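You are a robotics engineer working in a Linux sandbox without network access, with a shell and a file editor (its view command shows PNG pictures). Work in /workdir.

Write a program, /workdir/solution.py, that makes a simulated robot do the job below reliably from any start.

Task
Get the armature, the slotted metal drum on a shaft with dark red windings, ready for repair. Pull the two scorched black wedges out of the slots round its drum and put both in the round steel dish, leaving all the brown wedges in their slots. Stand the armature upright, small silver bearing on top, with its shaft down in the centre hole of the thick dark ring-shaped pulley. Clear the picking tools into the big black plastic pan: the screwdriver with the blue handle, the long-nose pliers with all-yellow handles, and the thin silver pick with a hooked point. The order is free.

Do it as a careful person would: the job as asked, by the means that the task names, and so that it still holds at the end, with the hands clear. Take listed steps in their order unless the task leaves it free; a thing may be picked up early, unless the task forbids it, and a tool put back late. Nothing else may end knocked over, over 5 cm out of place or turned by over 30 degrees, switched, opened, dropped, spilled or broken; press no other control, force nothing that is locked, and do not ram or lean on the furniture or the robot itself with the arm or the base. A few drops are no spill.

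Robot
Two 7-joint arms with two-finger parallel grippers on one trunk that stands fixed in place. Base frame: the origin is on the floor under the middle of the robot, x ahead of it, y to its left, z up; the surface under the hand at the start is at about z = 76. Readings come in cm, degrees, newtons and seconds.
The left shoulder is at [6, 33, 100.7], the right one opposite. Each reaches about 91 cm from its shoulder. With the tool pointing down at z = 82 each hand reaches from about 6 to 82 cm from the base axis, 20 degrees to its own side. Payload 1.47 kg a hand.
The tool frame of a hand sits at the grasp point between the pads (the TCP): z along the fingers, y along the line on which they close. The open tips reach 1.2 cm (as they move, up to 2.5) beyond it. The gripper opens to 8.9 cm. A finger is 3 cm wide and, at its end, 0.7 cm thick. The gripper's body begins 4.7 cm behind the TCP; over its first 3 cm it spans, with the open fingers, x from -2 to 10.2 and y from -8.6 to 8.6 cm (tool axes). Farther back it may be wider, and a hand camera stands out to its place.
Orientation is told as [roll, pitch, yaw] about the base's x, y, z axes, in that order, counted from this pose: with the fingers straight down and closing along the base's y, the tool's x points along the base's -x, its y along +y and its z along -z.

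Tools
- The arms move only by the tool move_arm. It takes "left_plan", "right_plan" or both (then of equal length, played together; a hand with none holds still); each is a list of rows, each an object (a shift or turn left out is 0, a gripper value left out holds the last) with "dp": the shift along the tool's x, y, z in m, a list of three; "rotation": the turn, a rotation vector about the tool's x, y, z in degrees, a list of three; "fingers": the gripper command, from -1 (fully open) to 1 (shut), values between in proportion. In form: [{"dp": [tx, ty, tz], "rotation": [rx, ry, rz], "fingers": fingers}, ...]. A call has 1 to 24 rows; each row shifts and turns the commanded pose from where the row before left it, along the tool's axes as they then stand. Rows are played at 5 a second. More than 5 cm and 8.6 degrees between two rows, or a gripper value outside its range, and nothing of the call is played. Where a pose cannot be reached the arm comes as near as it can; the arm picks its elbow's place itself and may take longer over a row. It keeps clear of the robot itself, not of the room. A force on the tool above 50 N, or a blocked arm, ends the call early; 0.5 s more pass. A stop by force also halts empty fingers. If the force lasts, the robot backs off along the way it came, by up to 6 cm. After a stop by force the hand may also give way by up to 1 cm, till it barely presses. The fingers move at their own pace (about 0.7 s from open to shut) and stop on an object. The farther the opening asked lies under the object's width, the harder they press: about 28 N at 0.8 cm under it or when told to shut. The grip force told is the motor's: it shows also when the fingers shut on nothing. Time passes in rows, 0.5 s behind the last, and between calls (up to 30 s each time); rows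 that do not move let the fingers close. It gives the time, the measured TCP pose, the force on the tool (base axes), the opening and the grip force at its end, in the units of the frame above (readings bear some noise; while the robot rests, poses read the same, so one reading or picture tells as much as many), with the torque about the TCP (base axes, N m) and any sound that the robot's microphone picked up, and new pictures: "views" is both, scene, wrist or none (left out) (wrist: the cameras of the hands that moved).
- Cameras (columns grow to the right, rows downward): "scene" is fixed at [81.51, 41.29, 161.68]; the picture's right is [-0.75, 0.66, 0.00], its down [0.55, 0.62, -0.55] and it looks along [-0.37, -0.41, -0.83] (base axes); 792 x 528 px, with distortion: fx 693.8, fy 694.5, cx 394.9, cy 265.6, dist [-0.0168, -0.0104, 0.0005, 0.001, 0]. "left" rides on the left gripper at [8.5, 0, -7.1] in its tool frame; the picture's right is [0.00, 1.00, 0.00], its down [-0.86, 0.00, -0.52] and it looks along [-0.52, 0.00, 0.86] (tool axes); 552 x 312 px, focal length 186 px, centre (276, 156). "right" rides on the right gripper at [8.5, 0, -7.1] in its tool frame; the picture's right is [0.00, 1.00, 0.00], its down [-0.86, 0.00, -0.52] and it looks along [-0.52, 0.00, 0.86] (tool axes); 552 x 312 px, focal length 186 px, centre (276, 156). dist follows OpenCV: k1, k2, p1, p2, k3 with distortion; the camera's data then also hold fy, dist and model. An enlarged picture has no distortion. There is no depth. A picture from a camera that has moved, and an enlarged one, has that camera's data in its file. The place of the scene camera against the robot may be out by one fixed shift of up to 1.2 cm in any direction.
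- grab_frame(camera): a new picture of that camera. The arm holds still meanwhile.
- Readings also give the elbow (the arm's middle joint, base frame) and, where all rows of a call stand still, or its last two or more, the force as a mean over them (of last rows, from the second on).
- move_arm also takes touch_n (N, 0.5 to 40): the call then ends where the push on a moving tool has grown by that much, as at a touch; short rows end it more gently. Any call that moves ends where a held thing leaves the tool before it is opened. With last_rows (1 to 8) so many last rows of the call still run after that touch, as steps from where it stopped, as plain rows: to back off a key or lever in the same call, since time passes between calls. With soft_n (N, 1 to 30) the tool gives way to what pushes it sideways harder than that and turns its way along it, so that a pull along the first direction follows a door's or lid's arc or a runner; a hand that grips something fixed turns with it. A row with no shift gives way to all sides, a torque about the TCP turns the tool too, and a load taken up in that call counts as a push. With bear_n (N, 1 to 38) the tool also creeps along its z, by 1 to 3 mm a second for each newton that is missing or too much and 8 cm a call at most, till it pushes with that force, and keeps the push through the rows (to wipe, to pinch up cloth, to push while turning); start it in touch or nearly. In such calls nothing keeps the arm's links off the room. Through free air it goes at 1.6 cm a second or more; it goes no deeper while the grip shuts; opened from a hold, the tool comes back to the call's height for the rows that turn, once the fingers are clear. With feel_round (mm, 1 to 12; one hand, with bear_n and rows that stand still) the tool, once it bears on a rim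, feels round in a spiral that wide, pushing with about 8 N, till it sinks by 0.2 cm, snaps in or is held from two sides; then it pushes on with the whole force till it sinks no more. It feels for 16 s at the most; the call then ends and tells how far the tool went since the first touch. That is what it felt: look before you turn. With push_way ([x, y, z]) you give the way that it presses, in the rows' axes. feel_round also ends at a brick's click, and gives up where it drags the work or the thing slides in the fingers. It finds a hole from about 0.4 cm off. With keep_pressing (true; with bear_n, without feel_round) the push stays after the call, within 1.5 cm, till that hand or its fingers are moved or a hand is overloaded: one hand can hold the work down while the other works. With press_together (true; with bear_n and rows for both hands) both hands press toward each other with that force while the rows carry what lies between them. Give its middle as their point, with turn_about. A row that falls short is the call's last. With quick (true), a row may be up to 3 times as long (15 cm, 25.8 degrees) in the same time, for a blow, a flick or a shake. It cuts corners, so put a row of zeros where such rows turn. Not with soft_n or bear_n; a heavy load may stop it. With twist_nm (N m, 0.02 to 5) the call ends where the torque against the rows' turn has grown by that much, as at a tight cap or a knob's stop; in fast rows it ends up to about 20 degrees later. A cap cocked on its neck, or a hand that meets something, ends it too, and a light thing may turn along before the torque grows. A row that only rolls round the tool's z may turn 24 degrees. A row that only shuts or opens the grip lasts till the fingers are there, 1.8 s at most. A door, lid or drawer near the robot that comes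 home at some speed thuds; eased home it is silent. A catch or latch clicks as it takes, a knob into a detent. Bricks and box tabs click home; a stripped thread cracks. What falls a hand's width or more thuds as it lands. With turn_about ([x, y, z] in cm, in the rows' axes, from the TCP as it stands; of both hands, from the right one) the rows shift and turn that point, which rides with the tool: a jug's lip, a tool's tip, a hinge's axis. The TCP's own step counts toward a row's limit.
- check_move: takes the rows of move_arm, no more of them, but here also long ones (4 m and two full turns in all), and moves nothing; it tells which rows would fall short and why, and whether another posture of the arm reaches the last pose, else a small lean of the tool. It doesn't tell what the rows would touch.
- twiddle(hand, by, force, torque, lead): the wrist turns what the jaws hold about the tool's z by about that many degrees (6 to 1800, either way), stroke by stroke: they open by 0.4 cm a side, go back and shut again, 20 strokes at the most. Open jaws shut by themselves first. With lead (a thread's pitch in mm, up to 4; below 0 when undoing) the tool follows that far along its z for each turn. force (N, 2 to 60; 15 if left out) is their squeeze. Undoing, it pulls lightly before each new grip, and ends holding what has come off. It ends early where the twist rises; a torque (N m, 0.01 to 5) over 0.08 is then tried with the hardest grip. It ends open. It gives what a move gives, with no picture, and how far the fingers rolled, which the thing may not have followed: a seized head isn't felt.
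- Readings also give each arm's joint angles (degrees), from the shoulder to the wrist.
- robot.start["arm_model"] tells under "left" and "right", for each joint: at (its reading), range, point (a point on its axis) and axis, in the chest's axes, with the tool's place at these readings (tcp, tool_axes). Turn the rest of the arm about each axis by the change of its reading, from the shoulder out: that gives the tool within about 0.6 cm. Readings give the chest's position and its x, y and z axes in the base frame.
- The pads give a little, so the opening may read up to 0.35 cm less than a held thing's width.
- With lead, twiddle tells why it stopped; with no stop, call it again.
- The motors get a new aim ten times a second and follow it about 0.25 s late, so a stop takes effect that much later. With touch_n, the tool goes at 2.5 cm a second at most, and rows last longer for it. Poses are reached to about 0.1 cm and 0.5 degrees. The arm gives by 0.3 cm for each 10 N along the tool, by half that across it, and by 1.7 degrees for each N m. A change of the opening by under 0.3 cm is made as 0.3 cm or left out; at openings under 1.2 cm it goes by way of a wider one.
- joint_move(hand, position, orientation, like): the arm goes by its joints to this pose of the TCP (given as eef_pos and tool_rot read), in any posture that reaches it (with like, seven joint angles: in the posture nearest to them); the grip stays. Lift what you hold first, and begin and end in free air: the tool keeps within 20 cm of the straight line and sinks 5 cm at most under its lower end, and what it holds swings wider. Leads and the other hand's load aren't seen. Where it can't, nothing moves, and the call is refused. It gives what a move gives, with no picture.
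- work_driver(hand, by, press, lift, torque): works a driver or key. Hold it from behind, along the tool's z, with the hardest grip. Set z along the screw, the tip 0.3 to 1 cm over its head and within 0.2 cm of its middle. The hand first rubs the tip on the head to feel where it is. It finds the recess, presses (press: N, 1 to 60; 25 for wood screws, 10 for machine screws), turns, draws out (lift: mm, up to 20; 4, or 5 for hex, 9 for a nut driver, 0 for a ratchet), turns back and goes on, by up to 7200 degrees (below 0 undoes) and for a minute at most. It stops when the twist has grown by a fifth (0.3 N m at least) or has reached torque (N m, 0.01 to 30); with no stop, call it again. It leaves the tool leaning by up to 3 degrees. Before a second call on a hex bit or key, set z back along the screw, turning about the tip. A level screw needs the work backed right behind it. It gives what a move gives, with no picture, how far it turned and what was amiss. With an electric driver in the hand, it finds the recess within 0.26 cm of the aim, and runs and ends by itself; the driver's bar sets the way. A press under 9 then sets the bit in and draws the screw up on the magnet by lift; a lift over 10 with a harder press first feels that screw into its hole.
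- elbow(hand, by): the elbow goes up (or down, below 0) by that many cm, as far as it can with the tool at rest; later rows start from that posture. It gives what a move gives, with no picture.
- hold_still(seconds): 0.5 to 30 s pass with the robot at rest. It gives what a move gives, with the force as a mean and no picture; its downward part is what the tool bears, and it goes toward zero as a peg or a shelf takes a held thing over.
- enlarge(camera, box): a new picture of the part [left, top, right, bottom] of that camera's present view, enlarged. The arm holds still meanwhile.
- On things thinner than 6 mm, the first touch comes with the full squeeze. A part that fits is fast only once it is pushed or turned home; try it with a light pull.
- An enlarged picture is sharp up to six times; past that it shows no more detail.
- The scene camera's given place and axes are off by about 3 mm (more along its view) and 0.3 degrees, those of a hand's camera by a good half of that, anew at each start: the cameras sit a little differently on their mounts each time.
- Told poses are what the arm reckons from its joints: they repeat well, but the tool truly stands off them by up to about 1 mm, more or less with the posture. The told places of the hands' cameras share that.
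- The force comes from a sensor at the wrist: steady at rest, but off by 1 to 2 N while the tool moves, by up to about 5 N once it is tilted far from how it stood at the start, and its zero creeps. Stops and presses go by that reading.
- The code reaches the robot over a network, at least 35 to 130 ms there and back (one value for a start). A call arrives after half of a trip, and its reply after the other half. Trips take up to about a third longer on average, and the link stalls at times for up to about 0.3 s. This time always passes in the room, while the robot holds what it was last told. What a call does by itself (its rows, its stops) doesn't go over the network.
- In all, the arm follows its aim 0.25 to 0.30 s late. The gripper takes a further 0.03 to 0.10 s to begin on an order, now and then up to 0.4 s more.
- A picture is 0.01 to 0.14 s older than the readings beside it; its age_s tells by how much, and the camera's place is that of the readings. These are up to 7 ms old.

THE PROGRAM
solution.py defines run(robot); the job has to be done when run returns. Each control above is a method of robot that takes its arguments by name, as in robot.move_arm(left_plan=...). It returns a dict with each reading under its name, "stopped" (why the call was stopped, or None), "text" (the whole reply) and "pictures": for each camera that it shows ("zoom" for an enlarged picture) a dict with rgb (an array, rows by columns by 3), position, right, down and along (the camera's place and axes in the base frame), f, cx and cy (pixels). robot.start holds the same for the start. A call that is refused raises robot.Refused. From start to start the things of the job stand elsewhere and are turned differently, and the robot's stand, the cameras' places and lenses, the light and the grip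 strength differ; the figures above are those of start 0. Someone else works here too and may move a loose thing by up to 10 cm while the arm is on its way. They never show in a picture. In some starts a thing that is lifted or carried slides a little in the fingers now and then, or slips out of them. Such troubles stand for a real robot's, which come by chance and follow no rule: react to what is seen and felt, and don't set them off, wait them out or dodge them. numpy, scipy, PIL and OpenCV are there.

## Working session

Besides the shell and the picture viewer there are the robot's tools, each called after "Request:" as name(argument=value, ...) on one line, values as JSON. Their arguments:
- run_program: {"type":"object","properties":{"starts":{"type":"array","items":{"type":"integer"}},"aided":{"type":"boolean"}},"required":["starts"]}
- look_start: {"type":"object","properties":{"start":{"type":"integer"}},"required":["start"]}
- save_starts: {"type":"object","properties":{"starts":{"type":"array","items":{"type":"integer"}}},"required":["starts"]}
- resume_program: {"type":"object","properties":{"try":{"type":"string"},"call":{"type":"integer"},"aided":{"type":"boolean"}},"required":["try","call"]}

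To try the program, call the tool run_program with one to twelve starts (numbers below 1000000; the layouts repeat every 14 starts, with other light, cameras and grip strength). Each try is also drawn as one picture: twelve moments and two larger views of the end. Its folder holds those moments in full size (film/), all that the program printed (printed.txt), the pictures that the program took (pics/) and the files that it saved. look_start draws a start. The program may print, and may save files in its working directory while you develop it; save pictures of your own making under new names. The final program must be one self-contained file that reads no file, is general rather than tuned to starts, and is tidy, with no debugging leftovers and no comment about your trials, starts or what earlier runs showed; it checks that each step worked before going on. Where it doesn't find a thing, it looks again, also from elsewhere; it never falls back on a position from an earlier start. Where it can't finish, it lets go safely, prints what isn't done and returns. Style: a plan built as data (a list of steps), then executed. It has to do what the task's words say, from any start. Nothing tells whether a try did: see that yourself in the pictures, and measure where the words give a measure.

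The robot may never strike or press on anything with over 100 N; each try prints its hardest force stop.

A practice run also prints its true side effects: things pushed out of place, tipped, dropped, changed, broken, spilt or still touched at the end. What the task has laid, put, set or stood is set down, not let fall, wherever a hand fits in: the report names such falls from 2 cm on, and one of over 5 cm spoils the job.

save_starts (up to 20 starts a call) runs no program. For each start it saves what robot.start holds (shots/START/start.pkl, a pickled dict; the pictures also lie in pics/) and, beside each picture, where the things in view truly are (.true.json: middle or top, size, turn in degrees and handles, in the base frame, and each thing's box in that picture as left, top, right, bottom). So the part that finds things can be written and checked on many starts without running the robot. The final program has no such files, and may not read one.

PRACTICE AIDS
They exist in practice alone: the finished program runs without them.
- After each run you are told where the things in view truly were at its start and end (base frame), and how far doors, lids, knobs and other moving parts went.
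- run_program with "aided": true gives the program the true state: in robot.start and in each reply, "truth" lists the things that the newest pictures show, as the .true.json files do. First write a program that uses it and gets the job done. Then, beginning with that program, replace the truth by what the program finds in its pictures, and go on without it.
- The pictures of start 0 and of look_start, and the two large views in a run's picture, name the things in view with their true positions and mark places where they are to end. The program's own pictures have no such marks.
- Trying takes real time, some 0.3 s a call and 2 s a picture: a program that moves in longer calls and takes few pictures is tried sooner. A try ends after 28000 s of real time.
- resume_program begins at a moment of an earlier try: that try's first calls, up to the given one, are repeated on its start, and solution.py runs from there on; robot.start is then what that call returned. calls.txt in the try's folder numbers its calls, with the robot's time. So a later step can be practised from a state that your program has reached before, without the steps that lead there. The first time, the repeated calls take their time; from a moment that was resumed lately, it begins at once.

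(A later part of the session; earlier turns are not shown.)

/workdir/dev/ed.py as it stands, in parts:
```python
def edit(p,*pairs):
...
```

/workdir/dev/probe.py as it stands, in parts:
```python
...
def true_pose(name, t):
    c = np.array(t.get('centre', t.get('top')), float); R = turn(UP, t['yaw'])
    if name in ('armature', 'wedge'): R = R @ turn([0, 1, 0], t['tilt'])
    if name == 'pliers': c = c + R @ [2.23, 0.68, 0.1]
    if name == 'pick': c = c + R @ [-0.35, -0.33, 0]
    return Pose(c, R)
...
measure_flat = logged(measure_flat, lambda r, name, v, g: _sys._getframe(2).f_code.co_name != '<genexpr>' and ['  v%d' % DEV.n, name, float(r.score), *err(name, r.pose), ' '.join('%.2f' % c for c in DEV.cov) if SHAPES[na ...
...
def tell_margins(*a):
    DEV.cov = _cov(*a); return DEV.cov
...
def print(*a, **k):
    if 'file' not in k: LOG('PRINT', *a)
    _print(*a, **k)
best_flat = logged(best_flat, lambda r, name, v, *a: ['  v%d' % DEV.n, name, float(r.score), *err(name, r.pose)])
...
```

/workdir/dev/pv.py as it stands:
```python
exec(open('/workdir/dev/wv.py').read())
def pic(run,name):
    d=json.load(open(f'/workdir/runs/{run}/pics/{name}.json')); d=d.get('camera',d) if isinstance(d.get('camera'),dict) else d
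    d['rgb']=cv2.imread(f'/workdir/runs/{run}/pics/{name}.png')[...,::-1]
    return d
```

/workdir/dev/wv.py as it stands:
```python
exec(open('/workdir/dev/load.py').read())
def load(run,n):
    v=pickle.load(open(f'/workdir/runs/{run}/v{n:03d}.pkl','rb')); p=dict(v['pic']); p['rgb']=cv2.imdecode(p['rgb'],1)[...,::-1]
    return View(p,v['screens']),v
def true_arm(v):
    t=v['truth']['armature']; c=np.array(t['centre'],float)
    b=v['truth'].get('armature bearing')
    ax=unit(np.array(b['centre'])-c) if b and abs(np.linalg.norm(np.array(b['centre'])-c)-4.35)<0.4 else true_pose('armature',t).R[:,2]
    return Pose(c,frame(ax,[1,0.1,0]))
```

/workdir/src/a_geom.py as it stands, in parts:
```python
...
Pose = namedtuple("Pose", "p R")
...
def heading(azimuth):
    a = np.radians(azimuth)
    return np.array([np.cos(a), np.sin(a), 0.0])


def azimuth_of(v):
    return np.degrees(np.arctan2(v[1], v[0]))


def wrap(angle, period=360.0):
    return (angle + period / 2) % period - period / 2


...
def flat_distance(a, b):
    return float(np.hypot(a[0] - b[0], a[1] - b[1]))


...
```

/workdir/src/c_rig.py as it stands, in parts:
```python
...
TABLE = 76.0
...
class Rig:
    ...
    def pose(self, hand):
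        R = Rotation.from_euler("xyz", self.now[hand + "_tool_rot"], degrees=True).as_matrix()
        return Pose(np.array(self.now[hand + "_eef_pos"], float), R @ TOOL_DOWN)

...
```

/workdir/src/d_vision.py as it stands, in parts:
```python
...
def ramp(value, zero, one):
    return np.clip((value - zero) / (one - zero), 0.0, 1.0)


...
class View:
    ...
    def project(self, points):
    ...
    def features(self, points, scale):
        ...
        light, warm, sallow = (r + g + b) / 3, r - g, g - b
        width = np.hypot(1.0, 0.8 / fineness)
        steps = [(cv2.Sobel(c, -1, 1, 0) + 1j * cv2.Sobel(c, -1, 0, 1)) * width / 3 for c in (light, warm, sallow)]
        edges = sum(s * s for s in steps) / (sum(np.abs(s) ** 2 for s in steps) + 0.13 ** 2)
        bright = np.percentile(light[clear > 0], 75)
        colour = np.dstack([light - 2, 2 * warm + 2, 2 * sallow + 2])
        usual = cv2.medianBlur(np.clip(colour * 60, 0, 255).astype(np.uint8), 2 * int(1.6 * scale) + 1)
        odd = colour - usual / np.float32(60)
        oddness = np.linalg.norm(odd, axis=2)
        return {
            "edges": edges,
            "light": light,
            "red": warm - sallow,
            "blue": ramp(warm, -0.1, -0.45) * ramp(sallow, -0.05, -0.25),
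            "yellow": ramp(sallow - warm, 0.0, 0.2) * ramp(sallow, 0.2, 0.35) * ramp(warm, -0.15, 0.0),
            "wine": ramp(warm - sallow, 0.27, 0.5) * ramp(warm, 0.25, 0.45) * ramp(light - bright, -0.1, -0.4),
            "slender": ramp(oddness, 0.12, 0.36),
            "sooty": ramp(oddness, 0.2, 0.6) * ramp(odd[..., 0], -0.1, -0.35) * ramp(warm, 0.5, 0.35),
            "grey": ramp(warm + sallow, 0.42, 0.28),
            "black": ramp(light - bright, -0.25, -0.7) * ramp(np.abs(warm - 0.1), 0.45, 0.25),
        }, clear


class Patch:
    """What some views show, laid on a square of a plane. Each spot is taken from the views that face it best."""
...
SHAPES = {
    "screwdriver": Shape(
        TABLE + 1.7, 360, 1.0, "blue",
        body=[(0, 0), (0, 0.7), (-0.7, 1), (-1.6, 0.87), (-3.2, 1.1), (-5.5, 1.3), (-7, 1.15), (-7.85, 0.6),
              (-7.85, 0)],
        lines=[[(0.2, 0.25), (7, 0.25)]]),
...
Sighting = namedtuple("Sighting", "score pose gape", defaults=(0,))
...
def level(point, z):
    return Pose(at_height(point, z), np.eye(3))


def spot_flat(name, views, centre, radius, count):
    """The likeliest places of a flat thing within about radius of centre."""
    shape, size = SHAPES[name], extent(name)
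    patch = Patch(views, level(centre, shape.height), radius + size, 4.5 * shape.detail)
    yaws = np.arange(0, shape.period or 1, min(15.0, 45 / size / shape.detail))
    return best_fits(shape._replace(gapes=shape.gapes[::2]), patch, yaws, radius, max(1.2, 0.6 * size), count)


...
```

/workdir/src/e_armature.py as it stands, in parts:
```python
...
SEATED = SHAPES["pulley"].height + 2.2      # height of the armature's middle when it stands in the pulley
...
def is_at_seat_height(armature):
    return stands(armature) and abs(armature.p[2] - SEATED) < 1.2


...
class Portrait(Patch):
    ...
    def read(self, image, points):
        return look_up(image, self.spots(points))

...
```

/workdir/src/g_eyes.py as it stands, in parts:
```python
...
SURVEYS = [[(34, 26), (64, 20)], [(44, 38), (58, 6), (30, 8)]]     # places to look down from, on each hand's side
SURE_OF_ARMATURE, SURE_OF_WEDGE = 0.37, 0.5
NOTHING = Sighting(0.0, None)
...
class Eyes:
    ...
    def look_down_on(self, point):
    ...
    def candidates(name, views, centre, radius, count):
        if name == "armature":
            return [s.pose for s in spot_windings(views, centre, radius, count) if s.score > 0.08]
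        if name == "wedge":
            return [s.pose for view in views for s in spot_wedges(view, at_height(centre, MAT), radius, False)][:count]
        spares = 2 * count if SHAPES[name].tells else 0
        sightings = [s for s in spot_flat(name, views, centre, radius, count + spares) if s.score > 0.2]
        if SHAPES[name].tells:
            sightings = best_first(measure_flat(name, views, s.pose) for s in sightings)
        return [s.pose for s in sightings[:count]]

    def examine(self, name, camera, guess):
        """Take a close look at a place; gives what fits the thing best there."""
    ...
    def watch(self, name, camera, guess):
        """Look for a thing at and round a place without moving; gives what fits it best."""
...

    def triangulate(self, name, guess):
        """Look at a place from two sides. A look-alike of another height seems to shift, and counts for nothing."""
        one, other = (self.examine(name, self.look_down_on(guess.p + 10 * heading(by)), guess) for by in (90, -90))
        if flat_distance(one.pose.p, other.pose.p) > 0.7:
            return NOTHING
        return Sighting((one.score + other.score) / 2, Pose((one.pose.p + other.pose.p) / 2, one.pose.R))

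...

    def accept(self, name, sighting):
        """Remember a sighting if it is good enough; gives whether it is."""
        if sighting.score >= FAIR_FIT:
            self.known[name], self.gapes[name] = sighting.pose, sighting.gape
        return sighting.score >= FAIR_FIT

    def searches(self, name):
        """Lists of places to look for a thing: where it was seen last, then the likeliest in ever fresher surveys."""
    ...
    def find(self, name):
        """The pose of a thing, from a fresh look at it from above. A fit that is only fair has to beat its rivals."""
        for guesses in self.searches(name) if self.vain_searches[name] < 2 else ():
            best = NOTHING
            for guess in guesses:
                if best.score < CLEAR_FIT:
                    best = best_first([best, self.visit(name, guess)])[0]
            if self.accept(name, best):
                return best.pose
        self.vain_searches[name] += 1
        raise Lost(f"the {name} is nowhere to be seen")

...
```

Request:
run_program(starts=[103,104,105,106,107], aided=true)

```text
start 103: the program ran to its end; ended at 533 s after 265 calls; force stops 0; side effects: none; picture: runs/025_start103/film.png
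truly, at the start (base frame, cm): scorched slot wedge middle [69.1, 5.1, 83.7], turned -132.0 degrees; steel parts dish middle [45.3, -31.9, 78.1], turned -3.0 degrees; scorched slot wedge middle [66.6, 7.0, 83.3], turned -132.0 degrees; armature middle [67.7, 5.2, 80.2], turned -132.0 degrees; pulley bore top [80.2, 8.1, 76.8], turned -90.0 degrees; screwdriver middle [72.0, -15.1, 77.8], turned 17.0 degrees; drain pan middle [34.1, -4.2, 78.9], turned -75.0 degrees; long nose pliers middle [74.5, -19.1, 77.0], turned 14.0 degrees; hook pick middle [64.7, 11.9, 76.9], turned -32.0 degrees; compressor shaft middle [62.6, 25.4, 87.8], turned to -0.0 degrees (shut 0.0, open 360.0); socket wrench middle [58.4, 15.0, 76.8], turned 4.0 degrees; compressor middle [63.0, 26.1, 82.0], turned -90.0 degrees; armature bearing middle [65.4, 2.6, 82.9], turned to -0.0 degrees (shut 0.0, open 360.0); wire scrap middle [59.5, 3.4, 76.6], turned -82.0 degrees; slot wedge middle [68.3, 7.5, 82.8], turned -132.0 degrees; slot wedge middle [69.2, 6.8, 82.9], turned -132.0 degrees
truly, at the end (base frame, cm): scorched slot wedge middle [45.7, -29.7, 77.6], turned 115.0 degrees; steel parts dish middle [45.3, -31.9, 78.1], turned -3.0 degrees; scorched slot wedge middle [45.5, -34.0, 77.6], turned -72.0 degrees; armature middle [79.9, 7.9, 82.3], turned 31.0 degrees; screwdriver middle [32.5, -4.7, 77.7], turned -84.0 degrees; drain pan middle [34.3, -4.2, 78.9], turned -75.0 degrees; long nose pliers middle [37.2, -5.4, 76.9], turned -74.0 degrees; hook pick middle [30.7, -5.4, 76.8], turned -74.0 degrees
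truly, parts that move: compressor shaft turns from 0 (shut) to 360 (open) degrees: -0 at the start, -0 to -0 on the way, -0 at the end; armature bearing turns from 0 (shut) to 360 (open) degrees: -0 at the start, -3.1 to -0 on the way, -3 at the end; long nose pliers handle turns from 0 (shut) to 32 (open) degrees: 0 at the start, 0 to 0 on the way, 0 at the end; puller tip slides from -50 (shut) to 20 (open) mm: -0 at the start, -0 to -0 on the way, -0 at the end; puller right jaw turns from -8 (shut) to 30 (open) degrees: -0 at the start, -0 to -0 on the way, -0 at the end; pulley bearing turns from 0 (shut) to 360 (open) degrees: 0 at the start, 0 to 0 on the way, 0 at the end; puller screw turns from 0 (shut) to 360 (open) degrees: -0 at the start, -0 to -0 on the way, -0 at the end; puller left jaw turns from -8 (shut) to 30 (open) degrees: -0 at the start, -0 to -0 on the way, -0 at the end
The job is done.

start 104: the program ran to its end; ended at 594 s after 299 calls; force stops 0; side effects: none; picture: runs/025_start104/film.png
truly, at the start (base frame, cm): scorched slot wedge middle [64.1, 5.1, 83.7], turned -132.0 degrees; steel parts dish middle [36.8, -12.0, 78.1], turned 7.0 degrees; scorched slot wedge middle [61.6, 7.0, 83.3], turned -132.0 degrees; armature middle [62.7, 5.2, 80.2], turned -132.0 degrees; pulley bore top [75.2, 8.1, 76.8], turned -90.0 degrees; screwdriver middle [67.0, -15.1, 77.8], turned 17.0 degrees; drain pan middle [33.5, 12.3, 78.9], turned -80.0 degrees; long nose pliers middle [69.5, -19.1, 77.0], turned 14.0 degrees; hook pick middle [59.7, 11.9, 76.9], turned -32.0 degrees; compressor shaft middle [57.6, 25.4, 87.8], turned to -0.0 degrees (shut 0.0, open 360.0); socket wrench middle [53.4, 15.0, 76.8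], turned 4.0 degrees; armature bearing middle [60.4, 2.6, 82.9], turned to -0.0 degrees (shut 0.0, open 360.0); compressor middle [58.0, 26.1, 82.0], turned -90.0 degrees; slot wedge middle [64.2, 6.8, 82.9], turned -132.0 degrees; slot wedge middle [65.4, 5.2, 82.4], turned -132.0 degrees; slot wedge middle [65.7, 4.3, 81.8], turned -132.0 degrees
truly, at the end (base frame, cm): steel parts dish middle [36.8, -12.0, 78.1], turned 7.0 degrees; scorched slot wedge middle [37.5, -14.0, 77.6], turned -39.0 degrees; armature middle [74.4, 8.0, 82.3], turned 37.0 degrees; pulley bore top [75.2, 8.1, 76.8], turned -90.0 degrees; screwdriver middle [32.0, 11.4, 77.7], turned 105.0 degrees; drain pan middle [33.2, 12.3, 78.9], turned -80.0 degrees; long nose pliers middle [36.7, 14.4, 76.9], turned 100.0 degrees; hook pick middle [28.9, 11.7, 76.8], turned -80.0 degrees
truly, parts that move: compressor shaft turns from 0 (shut) to 360 (open) degrees: -0 at the start, -0 to -0 on the way, -0 at the end; armature bearing turns from 0 (shut) to 360 (open) degrees: -0 at the start, -8.8 to 0.1 on the way, -8.7 at the end; long nose pliers handle turns from 0 (shut) to 32 (open) degrees: 0 at the start, 0 to 0 on the way, 0 at the end; puller tip slides from -50 (shut) to 20 (open) mm: -0 at the start, -0 to -0 on the way, -0 at the end; puller right jaw turns from -8 (shut) to 30 (open) degrees: -0 at the start, -0 to -0 on the way, -0 at the end; puller screw turns from 0 (shut) to 360 (open) degrees: -0 at the start, -0 to -0 on the way, -0 at the end; pulley bearing turns from 0 (shut) to 360 (open) degrees: -0 at the start, -0 to -0 on the way, -0 at the end; straight circlip pliers handle turns from 0 (shut) to 32 (open) degrees: 0 at the start, 0 to 0 on the way, 0 at the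 end
The job is done.

start 105: the program ran to its end; ended at 725 s after 374 calls; force stops 0; side effects: none; picture: runs/025_start105/film.png
truly, at the start (base frame, cm): scorched slot wedge middle [64.1, 0.1, 83.7], turned -132.0 degrees; steel parts dish middle [38.5, -24.5, 78.1], turned -83.0 degrees; scorched slot wedge middle [61.6, 2.0, 83.3], turned -132.0 degrees; armature middle [62.7, 0.2, 80.2], turned -132.0 degrees; pulley bore top [75.2, 3.1, 76.8], turned -90.0 degrees; screwdriver middle [67.0, -20.1, 77.8], turned 17.0 degrees; drain pan middle [30.8, 20.9, 78.9], turned -163.0 degrees; long nose pliers middle [69.5, -24.1, 77.0], turned 14.0 degrees; hook pick middle [59.7, 6.9, 76.9], turned -32.0 degrees; compressor shaft middle [57.6, 20.4, 87.8], turned to -0.0 degrees (shut 0.0, open 360.0); armature bearing middle [60.4, -2.4, 82.9], turned to -0.0 degrees (shut 0.0, open 360.0); socket wrench middle [53.4, 10.0, 76.8], turned 4.0 degrees; extension bar middle [61.4, -5.6, 77.0], turned -164.0 degrees; deep socket middle [64.2, -9.5, 77.3], turned -129.0 degrees; compressor middle [58.0, 21.1, 82.0], turned -90.0 degrees; long nose pliers handle middle [68.2, -22.8, 77.0], turned to 0.0 degrees (shut 0.0, open 32.0)
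truly, at the end (base frame, cm): steel parts dish middle [38.5, -24.5, 78.1], turned -83.0 degrees; scorched slot wedge middle [39.1, -26.2, 77.6], turned -59.0 degrees; armature middle [74.8, 3.0, 82.3], turned 31.0 degrees; screwdriver middle [30.6, 22.4, 77.7], turned 20.0 degrees; drain pan middle [30.8, 21.0, 78.9], turned -164.0 degrees; long nose pliers middle [33.8, 18.1, 76.9], turned 15.0 degrees; hook pick middle [29.4, 25.4, 76.8], turned 16.0 degrees
truly, parts that move: compressor shaft turns from 0 (shut) to 360 (open) degrees: -0 at the start, -0 to -0 on the way, -0 at the end; armature bearing turns from 0 (shut) to 360 (open) degrees: -0 at the start, -2.5 to -0 on the way, -2.5 at the end; long nose pliers handle turns from 0 (shut) to 32 (open) degrees: 0 at the start, 0 to 0 on the way, -0 at the end; puller tip slides from -50 (shut) to 20 (open) mm: -0 at the start, -0 to -0 on the way, -0 at the end; puller right jaw turns from -8 (shut) to 30 (open) degrees: -0 at the start, -0 to -0 on the way, -0 at the end; pulley bearing turns from 0 (shut) to 360 (open) degrees: -0 at the start, -0 to -0 on the way, -0 at the end; puller left jaw turns from -8 (shut) to 30 (open) degrees: -0 at the start, -0 to -0 on the way, -0 at the end; puller screw turns from 0 (shut) to 360 (open) degrees: -0 at the start, -0 to -0 on the way, -0 at the end
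The job is done.

start 106: the program ran to its end; ended at 572 s after 295 calls; force stops 0; side effects: none; picture: runs/025_start106/film.png
truly, at the start (base frame, cm): scorched slot wedge middle [64.1, 5.2, 83.7], turned -132.0 degrees; steel parts dish middle [33.1, -14.8, 78.1], turned 59.0 degrees; scorched slot wedge middle [61.6, 7.0, 83.3], turned -132.0 degrees; armature middle [62.7, 5.2, 80.2], turned -132.0 degrees; pulley bore top [75.2, 8.1, 76.8], turned -90.0 degrees; screwdriver middle [67.0, -15.1, 77.8], turned 17.0 degrees; drain pan middle [27.7, 17.6, 78.9], turned -84.0 degrees; long nose pliers middle [69.5, -19.1, 77.0], turned 14.0 degrees; hook pick middle [59.7, 11.9, 76.9], turned -32.0 degrees; compressor shaft middle [57.6, 25.4, 87.8], turned to -0.0 degrees (shut 0.0, open 360.0); compressor middle [58.0, 26.1, 82.0], turned -90.0 degrees; socket wrench middle [53.4, 15.0, 76.8], turned 4.0 degrees; armature bearing middle [60.4, 2.6, 82.9], turned to -0.0 degrees (shut 0.0, open 360.0); slot wedge middle [64.2, 6.8, 82.9], turned -132.0 degrees; cold chisel middle [62.9, 18.4, 77.0], turned 1.0 degrees; wire scrap middle [54.5, 3.4, 76.6], turned -82.0 degrees
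truly, at the end (base frame, cm): steel parts dish middle [33.1, -14.8, 78.1], turned 59.0 degrees; armature middle [74.9, 7.7, 82.3], turned 36.0 degrees; pulley bore top [75.2, 8.1, 76.8], turned -90.0 degrees; screwdriver middle [25.9, 17.5, 77.7], turned 105.0 degrees; drain pan middle [27.7, 17.7, 78.9], turned -84.0 degrees; long nose pliers middle [31.5, 19.2, 76.9], turned 91.0 degrees; hook pick middle [23.7, 17.3, 76.8], turned -84.0 degrees
truly, parts that move: compressor shaft turns from 0 (shut) to 360 (open) degrees: -0 at the start, -0 to -0 on the way, -0 at the end; armature bearing turns from 0 (shut) to 360 (open) degrees: -0 at the start, -10.4 to -0 on the way, -10.2 at the end; long nose pliers handle turns from 0 (shut) to 32 (open) degrees: 0 at the start, 0 to 0 on the way, 0 at the end; puller tip slides from -50 (shut) to 20 (open) mm: -0 at the start, -0 to -0 on the way, -0 at the end; puller right jaw turns from -8 (shut) to 30 (open) degrees: -0 at the start, -0 to -0 on the way, -0 at the end; pulley bearing turns from 0 (shut) to 360 (open) degrees: -0 at the start, -0 to -0 on the way, -0 at the end; puller left jaw turns from -8 (shut) to 30 (open) degrees: -0 at the start, -0 to -0 on the way, -0 at the end; straight circlip pliers handle turns from 0 (shut) to 32 (open) degrees: 0 at the start, 0 to 0 on the way, 0 at the end
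The job is done.

start 107: the program ran to its end; ended at 558 s after 279 calls; force stops 0; side effects: none; picture: runs/025_start107/film.png
truly, at the start (base frame, cm): scorched slot wedge middle [64.1, 5.1, 83.7], turned -132.0 degrees; steel parts dish middle [38.9, -19.1, 78.1], turned -174.0 degrees; scorched slot wedge middle [61.6, 7.0, 83.3], turned -132.0 degrees; armature middle [62.7, 5.2, 80.2], turned -132.0 degrees; pulley bore top [75.2, 8.1, 76.8], turned -90.0 degrees; screwdriver middle [67.0, -15.1, 77.8], turned 17.0 degrees; drain pan middle [29.0, 33.1, 78.9], turned -111.0 degrees; long nose pliers middle [69.5, -19.1, 77.0], turned 14.0 degrees; hook pick middle [59.7, 11.9, 76.9], turned -32.0 degrees; compressor shaft middle [57.6, 25.4, 87.8], turned to -0.0 degrees (shut 0.0, open 360.0); socket wrench middle [53.4, 15.0, 76.8], turned 4.0 degrees; compressor middle [58.0, 26.1, 82.0], turned -90.0 degrees; armature bearing middle [60.4, 2.6, 82.9], turned to -0.0 degrees (shut 0.0, open 360.0); slot wedge middle [65.4, 5.2, 82.4], turned -132.0 degrees; extension bar middle [61.4, -0.6, 77.0], turned -164.0 degrees; cold chisel middle [62.9, 18.3, 77.0], turned 1.0 degrees
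truly, at the end (base frame, cm): steel parts dish middle [38.9, -19.1, 78.1], turned -174.0 degrees; armature middle [74.8, 7.6, 82.3], turned 27.0 degrees; screwdriver middle [26.9, 34.0, 77.7], turned 80.0 degrees; drain pan middle [28.9, 33.1, 78.9], turned -111.0 degrees; long nose pliers middle [32.8, 33.4, 76.9], turned 69.0 degrees; hook pick middle [24.6, 34.9, 76.8], turned 69.0 degrees; long nose pliers handle middle [30.9, 33.1, 76.9], turned to -0.0 degrees (shut 0.0, open 32.0)
truly, parts that move: compressor shaft turns from 0 (shut) to 360 (open) degrees: -0 at the start, -0 to -0 on the way, -0 at the end; armature bearing turns from 0 (shut) to 360 (open) degrees: -0 at the start, -0 to 5.4 on the way, 5 at the end; long nose pliers handle turns from 0 (shut) to 32 (open) degrees: 0 at the start, 0 to 0 on the way, -0 at the end; puller tip slides from -50 (shut) to 20 (open) mm: -0 at the start, -0 to -0 on the way, -0 at the end; puller right jaw turns from -8 (shut) to 30 (open) degrees: -0 at the start, -0 to -0 on the way, -0 at the end; pulley bearing turns from 0 (shut) to 360 (open) degrees: -0 at the start, -0 to -0 on the way, -0 at the end; puller left jaw turns from -8 (shut) to 30 (open) degrees: -0 at the start, -0 to -0 on the way, -0 at the end; puller screw turns from 0 (shut) to 360 (open) degrees: -0 at the start, -0 to -0 on the way, -0 at the end
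The job is done.
```

```bash
cd /workdir; for s in 103 104 105 106 107; do echo "== $s"; grep -E "TRI|FOUND|SURVEY|PRINT|REFUSED|STOP|wedges" runs/025_start$s/log.txt | cut -c1-150 | sed 's/FOUND //' | tr '\n' '|' | cut -c1-2300; echo; done
```

```text
== 103
SURVEY 0|armature err [0.12, 0.13, -0.31] 2.6 t 44|TRI pulley 0.88 err [0.05, -0.11] 0|pulley err [0.05, -0.11] 0 t 58|armature err [-0.05, 0.04, 0.16] 2.4 t 105|armature err [-0.05, 0.03, 0.16] 2.3 t 105|SURVEY 0|dish err [-0.13, -0.16] 0 t 147|dish err [-0.13, -0.16] 0 t 215|  v32 wedges (1.0, [45.4, -34.0]) true [[76.7, 7.2, 83.7], [45.5, -34.0, 77.6]]|armature err [-0.1, -0.03, 0.03] 0.8 t 219|dish err [-0.13, -0.16] 0 t 308|  v43 wedges (1.0, [45.4, -33.9]) (1.0, [45.6, -29.7]) true [[45.7, -29.7, 77.6], [45.5, -34.0, 77.6]]|pick err [0.08, -0.18] -1 t 324|pan err [0.12, -0.02] 0 t 333|pick err [-0.16, -0.09] -1 t 380|pan err [0.1, -0.14] -2 t 380|screwdriver err [-0.11, 0.1] 0 t 398|screwdriver err [-0.08, 0.09] 0 t 442|pan err [0.1, 0.08] 0 t 442|pliers err [-0.17, 0.01] 1 t 466|pliers err [-0.07, 0.07] 1 t 516|pan err [0.14, -0.02] 0 t 516|dish err [-0.13, -0.16] 0 t 523|  v63 wedges (1.0, [45.4, -34.0]) (1.0, [45.5, -29.7]) true [[45.7, -29.7, 77.6], [45.5, -34.0, 77.6]]|armature err [-0.09, -0.06, 0.02] 0.9 t 528|PRINT The job is done.|

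== 104
SURVEY 0|armature err [0.38, -0.18, -0.25] 3.4 t 44|TRI pulley 0.87 err [-0.38, -0.11] 0|pulley err [-0.38, -0.11] 0 t 58|armature err [-0.36, -0.11, -0.11] 0.8 t 101|armature err [-0.37, -0.09, -0.09] 0.6 t 101|SURVEY 0|dish err [0.12, -0.54] 0 t 139|dish err [0.12, -0.54] 0 t 203|  v36 wedges (1.0, [37.8, -14.3]) true [[71.5, 7.1, 83.7], [37.5, -14.0, 77.6]]|armature err [0.18, -0.33, 0.17] 1.3 t 208|dish err [0.12, -0.54] 0 t 290|  v49 wedges (1.0, [37.8, -14.3]) (1.0, [37.5, -10.4]) true [[37.3, -10.1, 77.6], [37.5, -14.0, 77.6]]|pick err [-0.39, -0.1] 0 t 312|pan err [-0.39, -0.08] 0 t 318|pick err [0.21, -0.18] -2 t 371|pan err [0.43, -0.42] 0 t 371|screwdriver err [-0.11, -0.34] 0 t 387|screwdriver err [0.29, -0.14] 0 t 426|pan err [0.43, -0.42] 0 t 426|pliers err [0.12, -0.36] 1 t 490|pliers err [-0.39, -0.01] -1 t 570|pan err [-0.31, -0.08] 0 t 570|dish err [0.12, -0.54] 0 t 586|  v90 wedges (1.0, [37.7, -14.4]) (1.0, [37.5, -10.4]) true [[37.3, -10.1, 77.6], [37.5, -14.0, 77.6]]|armature err [0.17, -0.32, 0.27] 1.5 t 590|PRINT The job is done.|

== 105
SURVEY 0|armature err [0.25, 0.13, -0.4] 2.7 t 45|TRI pulley 0.88 err [-0.12, -0.15] 0|pulley err [-0.12, -0.15] 0 t 62|armature err [-0.17, -0.19, -0.04] 0.9 t 107|armature err [-0.17, -0.15, -0.05] 1.2 t 107|SURVEY 0|dish err [0.01, -0.1] 0 t 146|dish err [0.01, -0.1] 0 t 214|  v33 wedges (1.0, [39.2, -26.2]) true [[71.5, 2.2, 83.7], [39.1, -26.2, 77.6]]|armature err [0.05, -0.05, 0.01] 1.2 t 218|dish err [0.01, -0.1] 0 t 301|  v44 wedges (1.0, [39.2, -26.2]) (1.0, [38.9, -22.4]) true [[38.9, -22.4, 77.6], [39.1, -26.2, 77.6]]|SURVEY 0|SURVEY 1|pick err [0.04, -0.05] 0 t 509|pan err [0.09, -0.01] -1 t 526|pick err [0.12, -0.08] -1 t 580|pan err [0.41, 0.03] -1 t 580|screwdriver err [-0.11, -0.01] 0 t 591|screwdriver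 err [0.06, 0.07] 0 t 632|pan err [0.41, 0.03] -1 t 632|pliers err [-0.05, 0.01] 1 t 654|pliers err [-0.21, -0.1] 0 t 707|pan err [0.09, -0.11] 0 t 707|dish err [-0.15, -0.26] 0 t 715|  v121 wedges (1.0, [39.0, -26.3]) (1.0, [38.7, -22.5]) true [[38.9, -22.4, 77.6], [39.1, -26.2, 77.6]]|armature err [-0.2, -0.1, -0.04] 0.9 t 720|PRINT The job is done.|

== 106
SURVEY 0|armature err [0.24, -0.02, -0.63] 2.6 t 46|TRI pulley 0.9 err [-0.04, -0.19] 0|pulley err [-0.04, -0.19] 0 t 59|armature err [-0.19, -0.2, 0.48] 1.9 t 103|armature err [-0.28, -0.17, 1.16] 1.3 t 103|SURVEY 0|dish err [0.01, -0.28] 0 t 145|dish err [-0.15, -0.28] 0 t 215|  v33 wedges (1.0, [33.3, -17.1]) true [[71.5, 6.8, 83.7], [33.4, -16.9, 77.6]]|armature err [-0.15, -0.24, 0.25] 0.6 t 218|dish err [-0.31, -0.28] 0 t 310|  v44 wedges (1.0, [33.3, -17.1]) (1.0, [33.5, -13.0]) true [[33.7, -12.8, 77.6], [33.4, -16.9, 77.6]]|pick err [0.12, -0.35] -1 t 358|pan err [0.08, -0.27] 1 t 373|pick err [0.15, -0.01] -2 t 426|pan err [0.26, -0.04] 1 t 426|screwdriver err [0.0, -0.12] 0 t 438|screwdriver err [0.29, -0.19] -1 t 478|pan err [0.26, -0.27] -3 t 478|pliers err [0.06, -0.1] 1 t 500|pliers err [0.12, -0.04] 0 t 547|pan err [0.3, -0.14] 3 t 547|dish err [-0.15, -0.28] 0 t 561|  v82 wedges (1.0, [33.3, -17.1]) (1.0, [33.5, -13.0]) true [[33.7, -12.8, 77.6], [33.4, -16.9, 77.6]]|armature err [-0.34, -0.1, 1.12] 1.5 t 566|PRINT The job is done.|

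== 107
SURVEY 0|armature err [0.3, 0.14, -0.41] 4.4 t 44|TRI pulley 0.84 err [-0.08, 0.28] 0|pulley err [-0.08, 0.28] 0 t 61|armature err [-0.17, 0.25, 0.01] 1.2 t 104|armature err [-0.18, 0.24, 0.02] 1.2 t 104|SURVEY 0|dish err [-0.07, -0.27] 0 t 143|dish err [-0.07, -0.27] 0 t 211|  v33 wedges (1.0, [39.3, -21.1]) true [[71.5, 7.1, 83.7], [39.4, -20.9, 77.6]]|  REFUSED joint_move was refused: it found no way there; nothing moved|armature err [0.1, 0.02, -0.02] 1.1 t 216|dish err [-0.07, -0.27] 0 t 299|  v44 wedges (1.0, [39.3, -21.1]) (1.0, [39.3, -17.1]) true [[39.4, -17.0, 77.6], [39.4, -20.9, 77.6]]|pick err [-0.05, 0.16] 0 t 321|pan err [0.11, 0.01] 1 t 328|pick err [-0.06, 0.12] 2 t 385|pan err [-0.03, 0.13] 1 t 385|screwdriver err [-0.11, -0.01] 0 t 397|screwdriver err [-0.05, 0.18] 0 t 451|pan err [-0.03, 0.13] 1 t 451|pliers err [0.06, 0.01] 1 t 475|pliers err [-0.09, 0.31] -1 t 533|pan err [-0.01, 0.23] 1 t 533|dish err [-0.07, -0.11] 0 t 544|  v63 wedges (1.0, [39.3, -21.0]) (1.0, [39.2, -17.0]) true [[39.4, -17.0, 77.6], [39.4, -20.9, 77.6]]|armature err [-0.12, 0.26, -0.1] 0.9 t 553|PRINT The job is done.|
```

```bash
cd /workdir && awk '/v44 wedges/,/FOUND pick/' runs/025_start105/log.txt | cut -c1-110 | head -70; echo ======; awk '/FOUND pan.*t 426/,/FOUND pliers.*t 570/' runs/025_start104/log.txt | cut -c1-110 | head -50
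```

```text
  v44 wedges (1.0, [39.2, -26.2]) (1.0, [38.9, -22.4]) true [[38.9, -22.4, 77.6], [39.1, -26.2, 77.6]]
  v45 pick 0.32 err [11.4, -25.78] 46
  v47 pick -0.02 err [-1.07, -36.89] 33
  v48 pick 0.3 err [11.49, -25.78] 46
  v49 pick 0.0 err [6.28, -36.21] 34
  v50 pick 0.1 err [25.6, 10.18] 88
  v52 pick 0.04 err [26.7, 12.0] -88
  v53 pick 0.11 err [24.38, 8.05] -84
  v54 pick 0.05 err [34.82, 19.26] -90
  v55 pick 0.35 err [24.74, 8.65] 90
  v57 pick 0.04 err [35.16, 19.86] -90
  v58 pick 0.12 err [24.73, 8.65] -84
  v59 pick 0.04 err [26.7, 12.0] -88
SURVEY 0
  v64 pick -0.26 err [-39.19, -19.54] 124
  v66 pick 0.49 err [-39.11, -15.01] -62
  v67 pick 0.17 err [-18.81, -25.21] 27
  v68 pick 0.47 err [-20.05, -25.1] 27
  v69 pick 0.25 err [25.08, 9.24] 90
  v71 pick 0.12 err [24.38, 8.05] -84
  v72 pick 0.31 err [24.83, 8.82] 90
  v73 pick 0.06 err [25.77, 10.36] 88
  v74 pick 0.28 err [11.49, -25.78] 46
  v76 pick -0.02 err [-1.07, -36.89] 33
  v77 pick 0.27 err [11.49, -25.78] 46
  v78 pick 0.02 err [2.8, -12.03] -130
SURVEY 1
  v86 pick 0.7 err [0.04, -0.05] 0
  v88 pick 0.69 err [0.04, -0.05] 0
  v89 pick 0.09 err [-2.95, 3.71] -141
  v90 pick 0.34 err [1.49, -12.96] 53
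  v91 pick 0.06 err [-2.96, 3.71] -142
  v93 pick 0.69 err [0.04, -0.05] 0
  v94 pick 0.16 err [-3.48, 3.62] -142
  v95 pick 0.09 err [-1.42, 6.1] -153
  v96 pick 0.31 err [1.49, -12.53] 46
  v98 pick 0.68 err [0.12, 0.03] -1
  v99 pick 0.48 err [4.05, -17.31] 81
  v100 pick 0.34 err [2.34, -12.28] -130
FOUND pick err [0.04, -0.05] 0 t 509
======
FOUND pan err [0.43, -0.42] 0 t 426
  v68 pliers 0.62 err [0.06, -0.32] 2
  v70 pliers 0.64 err [0.06, -0.43] 1
  v71 pliers 0.64 err [0.12, -0.36] 1
  v72 pliers 0.4 err [-9.05, -5.77] 179
  v73 pliers 0.63 err [0.12, -0.36] 1
  v75 pliers 0.64 err [0.06, -0.43] 1
  v76 pliers 0.63 err [0.12, -0.36] 1
  v77 pliers 0.4 err [-9.05, -5.77] 179
  v78 pliers 0.47 err [19.61, 35.12] 38
  v80 pliers 0.47 err [19.61, 35.12] 38
  v81 pliers 0.32 err [18.83, 28.35] -141
  v82 pliers 0.32 err [11.61, 33.9] -139
FOUND pliers err [0.12, -0.36] 1 t 490
ROUTE pliers right (0, 0, 0, 85) t 517
  v83 pliers 0.67 err [-0.1, -0.36] 1
  v85 pliers 0.7 err [-0.1, -0.36] 1
  feel right 0.87 z 78.74
  clasp right 3.96 N 27.9
   ~ long nose pliers [69.5, -19.1, 77.0] 14.0 -> [36.6, 14.4, 84.4] 100.0 1
  v86 pan 0.57 err [-1.12, 0.24] -14
  lower pliers high by 0.23
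   ~ long nose pliers [36.6, 14.4, 84.4] 100.0 -> [36.7, 14.4, 76.9] 100.0 0
  v87 pliers 0.88 err [-0.39, -0.01] -1
FOUND pliers err [-0.39, -0.01] -1 t 570
```

```bash
cd /workdir && cat dev/show.py; python3 dev/show.py 025_start105 61 63 86 025_start104:68 025_start104:83 025_start106:14
```

```text
import sys,pickle,cv2,numpy as np
d=sys.argv[1]; cols=3; ims=[]
for k in sys.argv[2:]:
    dd,k=(k.split(':') if ':' in k else (d,k))
    v=pickle.load(open(f'/workdir/runs/{dd}/v{int(k):03d}.pkl','rb')); im=cv2.imdecode(v['pic']['rgb'],1)
    im=cv2.resize(im,(552,int(552*im.shape[0]/im.shape[1])))[:312]; cv2.putText(im,f'{dd} v{k}',(4,14),0,.45,(0,255,255),1); ims.append(im)
while len(ims)%cols: ims.append(0*ims[0])
cv2.imwrite('/tmp/a.png',np.vstack([np.hstack(ims[i:i+cols]) for i in range(0,len(ims),cols)]))
```

View /tmp/a.png

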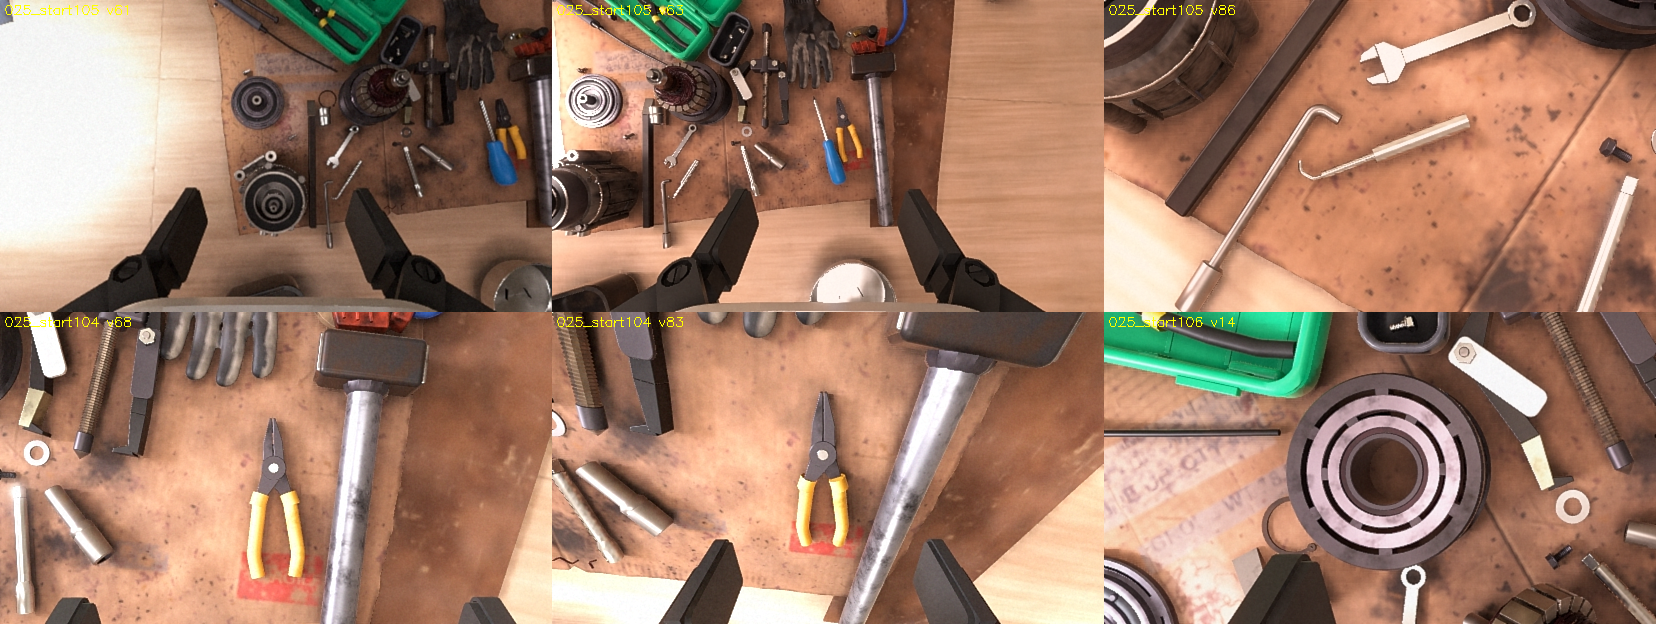

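```bash
cd /workdir && cat > dev/surveys.py <<'EOF'
exec(open('/workdir/dev/pv.py').read())
MID=np.array([52.,0,TABLE])
def surveys():
    """(run, first view number, views, truth) of each recorded survey"""
    idx='/tmp/survey_index.pkl'; known=pickle.load(open(idx,'rb')) if os.path.exists(idx) else {}
    for d in sorted(glob.glob('/workdir/runs/0*')):
        run=os.path.basename(d)
        if run in known or int(run[:3])<12: continue
        groups=[];prev=-9
        for f in sorted(glob.glob(d+'/v*.pkl')):
            v=pickle.load(open(f,'rb')); n=int(f[-7:-4])
            if any(c.startswith('survey') for c in v['ctx'][:2]):
                if n==prev+1: groups[-1].append(n)
                else: groups.append([n])
                prev=n
        known[run]=groups
    pickle.dump(known,open(idx,'wb'))
    for run,groups in known.items():
        for g in groups:
            if len(g) in (4,7):
                vs=[load(run,n) for n in g]; yield run,g[0],[v[0] for v in vs],vs[-1][1]['truth']
EOF
cat > /tmp/p4.py <<'EOF'
exec(open('/workdir/dev/surveys.py').read())
seen=set()
for run,n,views,T in surveys():
    if 'hook pick' not in T or 'armature' not in T or abs(T['armature']['centre'][2]-82.3)>.3: continue
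    key=(run.split('start')[1],len(views))
    if key in seen: continue
    seen.add(key)
    tp=true_pose('pick',T['hook pick'])
    ss=spot_flat('pick',views,MID,56,20)
    rank=[k for k,s in enumerate(ss) if flat_distance(s.pose.p,tp.p)<3]
    ms=[measure_flat('pick',views,s.pose) for s in ss[:9]]
    order=np.argsort([-m.score for m in ms]).tolist()
    m=measure_flat('pick',views,tp)
    print(run,n,len(views),'coarse rank',rank[:1],'%.2f'%(ss[rank[0]].score if rank else 0),'yawerr',round(wrap(azimuth_of(ss[rank[0]].pose.R[:,0])-azimuth_of(tp.R[:,0]))) if rank else '-','top %.2f'%ss[0].score,'fine rank',[order.index(r) for r in rank if r<9][:1],'true fine %.2f'%m.score,np.round(tell_margins(SHAPES['pick'],views,m.pose),2),flush=True)
EOF
python3 /tmp/p4.py
```

```text
012_start0 21 4 coarse rank [4] 0.73 yawerr -3 top 0.75 fine rank [0] true fine 0.71 [0.05 0.54 0.37 0.64 0.16]
012_start10 19 4 coarse rank [0] 0.77 yawerr -3 top 0.77 fine rank [0] true fine 0.78 [0.   0.6  0.45 0.68 0.17]
012_start5 19 4 coarse rank [1] 0.74 yawerr -3 top 0.78 fine rank [0] true fine 0.73 [0.01 0.58 0.39 0.72 0.28]
013_start3 19 4 coarse rank [4] 0.67 yawerr 4 top 0.77 fine rank [0] true fine 0.67 [0.06 0.56 0.33 0.69 0.08]
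014_start21 89 4 coarse rank [6] 0.68 yawerr -3 top 0.74 fine rank [0] true fine 0.66 [0.05 0.55 0.41 0.68 0.36]
014_start24 28 4 coarse rank [0] 0.76 yawerr -3 top 0.76 fine rank [0] true fine 0.71 [-0.02  0.58  0.44  0.64  0.11]
014_start30 43 4 coarse rank [3] 0.75 yawerr -3 top 0.74 fine rank [0] true fine 0.73 [0.03 0.55 0.38 0.68 0.02]
017_start39 36 4 coarse rank [3] 0.71 yawerr -3 top 0.79 fine rank [0] true fine 0.72 [0.02 0.56 0.34 0.73 0.16]
017_start62 27 4 coarse rank [1] 0.73 yawerr -3 top 0.74 fine rank [0] true fine 0.70 [0.04 0.55 0.36 0.68 0.05]
017_start77 30 4 coarse rank [2] 0.73 yawerr -3 top 0.75 fine rank [0] true fine 0.66 [ 0.03  0.57  0.32  0.66 -0.03]
017_start77 152 7 coarse rank [5] 0.60 yawerr -4 top 0.70 fine rank [3] true fine 0.30 [-0.16  0.47  0.29  0.31  0.35]
020_start85 27 4 coarse rank [2] 0.72 yawerr -3 top 0.73 fine rank [0] true fine 0.67 [-0.01  0.58  0.4   0.66  0.1 ]
025_start103 23 4 coarse rank [0] 0.73 yawerr -3 top 0.73 fine rank [0] true fine 0.67 [-0.02  0.59  0.4   0.65  0.29]
025_start104 23 4 coarse rank [8] 0.72 yawerr -3 top 0.74 fine rank [0] true fine 0.71 [0.05 0.55 0.31 0.69 0.09]
025_start105 24 4 coarse rank [12] 0.65 yawerr -3 top 0.74 fine rank [] true fine 0.62 [0.02 0.49 0.36 0.61 0.28]
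025_start105 79 7 coarse rank [2] 0.67 yawerr -3 top 0.70 fine rank [0] true fine 0.61 [0.01 0.49 0.3  0.55 0.1 ]
025_start106 24 4 coarse rank [1] 0.75 yawerr -3 top 0.73 fine rank [0] true fine 0.72 [0.04 0.57 0.4  0.69 0.04]
025_start107 24 4 coarse rank [3] 0.74 yawerr -3 top 0.73 fine rank [0] true fine 0.73 [0.06 0.58 0.35 0.61 0.1 ]
```

```bash
cd /workdir && cat > /tmp/p5.py <<'EOF'
exec(open('/workdir/dev/pv.py').read())
ims=[]
for run,n in (('025_start104',68),('025_start104',83),('025_start104',87)):
    view,v=load(run,n); tp=true_pose('pliers',v['truth']['long nose pliers'])
    p=Patch([view],level(tp.p,SHAPES['pliers'].height),11,18)
    y=p.maps['yellow']; pix=np.clip(view.project(p.points)-.5,-9,9999).astype(np.float32); rgb=cv2.remap(view.rgb,pix,None,cv2.INTER_LINEAR)
    ims.append(np.vstack([rgb[...,::-1],np.dstack([y*255]*3)]))
    hs=tp.p+np.array([[-4.5,1.5,0],[-6,1.55,0],[-4.5,-1.5,0],[-5,3.5,0],[-5,0,0],[0,3,0]])@tp.R.T
    px=view.project(hs).astype(int); c=view.rgb[px[:,1],px[:,0]]; l=np.log(c+8)
    print(c.astype(int).tolist(),(l[:,0]-l[:,1]).round(2),(l[:,1]-l[:,2]).round(2))
cv2.imwrite('/tmp/a.png',np.hstack(ims))
EOF
python3 /tmp/p5.py
```

```text
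[[255, 255, 230], [252, 251, 234], [255, 255, 213], [253, 205, 164], [180, 117, 88], [251, 187, 152]] [0.   0.   0.   0.2  0.41 0.28] [0.1  0.07 0.17 0.21 0.26 0.2 ]
[[253, 254, 215], [255, 255, 210], [255, 255, 180], [254, 199, 157], [158, 99, 71], [250, 188, 148]] [-0.    0.    0.    0.24  0.44  0.27] [0.16 0.19 0.34 0.23 0.3  0.23]
[[248, 173, 68], [78, 40, 8], [123, 75, 24], [51, 41, 41], [79, 62, 52], [72, 58, 53]] [0.35 0.58 0.46 0.19 0.22 0.19] [0.87 1.1  0.95 0.   0.15 0.08][ WARN:0@0.490] global loadsave.cpp:1063 imwrite_ Unsupported depth image for selected encoder is fallbacked to CV_8U.
```

View /tmp/a.png

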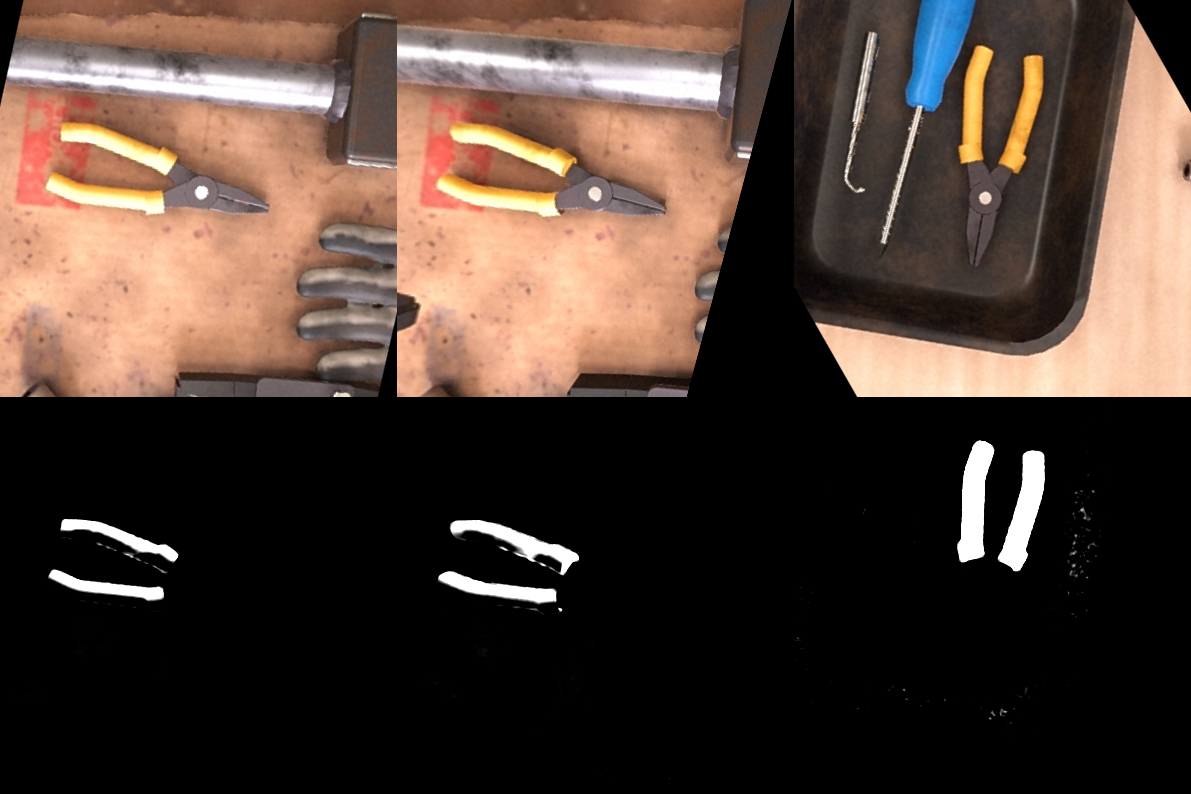

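```bash
cd /workdir && cat > /tmp/p6.py <<'EOF'
exec(open('/workdir/dev/pv.py').read())
import re
res=[]
for f in sorted(glob.glob('/workdir/runs/0*/log.txt')):
    run=f.split('/')[3]
    if int(run[:3])<20: continue
    ns=sorted({int(m[1]) for m in re.finditer(r'v(\d+) pliers',open(f).read())})[:10]
    for n in ns:
        view,v=load(run,n); t=v['truth'].get('long nose pliers')
        if not t or t['centre'][2]>78: continue
        tp=true_pose('pliers',t); px=view.project(tp.p)
        if not (40<px[0]<510 and 40<px[1]<270): continue
        s=best_flat('pliers',view,tp.p,3); res.append(round(float(s.score),2))
print(res, np.mean(res))
EOF
python3 /tmp/p6.py; python3 - <<'EOF'
import sys; sys.path.insert(0,'/workdir/dev')
from ed import edit
edit('d_vision.py',
 ('''        oddness = np.linalg.norm(odd, axis=2)
''','''        oddness = np.linalg.norm(odd, axis=2)
        yellow = ramp(sallow - warm, 0.0, 0.2) * ramp(sallow, 0.2, 0.35) * ramp(warm, -0.15, 0.0)
        glaring_yellow = ramp(rgb[..., :2].min(axis=2), 230, 245) * ramp(sallow - warm, 0.02, 0.08)
'''),
 ('''"yellow": ramp(sallow - warm, 0.0, 0.2) * ramp(sallow, 0.2, 0.35) * ramp(warm, -0.15, 0.0),''','''"yellow": np.maximum(yellow, glaring_yellow),'''))
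edit('e_armature.py',('abs(armature.p[2] - SEATED) < 1.2','-1.5 < armature.p[2] - SEATED < 2.2'))
edit('g_eyes.py',('spares = 2 * count if','spares = 9 * count if'),
 (('    def triangulate(','    def accept('),'''    def triangulate(self, name, guess, above):
        """Look at a place from two sides. A look-alike of another height seems to shift, and counts for nothing."""
        one, other = (self.examine(name, self.look_down_on(above + 10 * heading(by)), guess) for by in (90, -90))
        if flat_distance(one.pose.p, other.pose.p) > 0.7:
            return NOTHING
        return Sighting((one.score + other.score) / 2, Pose((one.pose.p + other.pose.p) / 2, one.pose.R))

    def visit(self, name, guess, aside):
        """Bring a camera over a place, or so far aside of it; gives what fits the thing best there."""
        try:
            if name == "pulley":
                return self.triangulate(name, guess, guess.p + aside)
            return self.watch(name, self.look_down_on(guess.p + aside), guess)
        except OutOfReach:
            return NOTHING

'''),
 ('''        for guesses in self.searches(name) if self.vain_searches[name] < 2 else ():
            best = NOTHING
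''','''        for guesses, aside in zip(self.searches(name), ASIDES) if self.vain_searches[name] < 2 else ():
            best = NOTHING
'''),
 ('self.visit(name, guess)])','self.visit(name, guess, aside)])'),
 ('''SURE_OF_ARMATURE, SURE''','''ASIDES = np.array([(0, 0, 0), (-8, 0, 0), (0, -9, 0), (0, 9, 0)])   # a new search looks from elsewhere, for glare
SURE_OF_ARMATURE, SURE'''))
EOF
sed -i 's/lambda r, self, name, g: \[.TRI/lambda r, self, name, *a: ['"'"'TRI/' dev/probe.py; python3 /tmp/p6.py
```

```text
[0.78, 0.85, 0.72, 0.84, 0.74, 0.79, 0.77, 0.83, 0.87, 0.87, 0.85, 0.77, 0.53, 0.72, 0.83, 0.86, 0.62, 0.64, 0.64, 0.64, 0.63, 0.72, 0.83, 0.86, 0.73, 0.85, 0.89, 0.76, 0.84, 0.88] 0.7716666666666667
[0.85, 0.85, 0.83, 0.84, 0.84, 0.79, 0.84, 0.83, 0.87, 0.87, 0.85, 0.77, 0.53, 0.84, 0.83, 0.86, 0.82, 0.82, 0.79, 0.78, 0.82, 0.72, 0.83, 0.86, 0.84, 0.85, 0.89, 0.85, 0.85, 0.88] 0.8230000000000002
```

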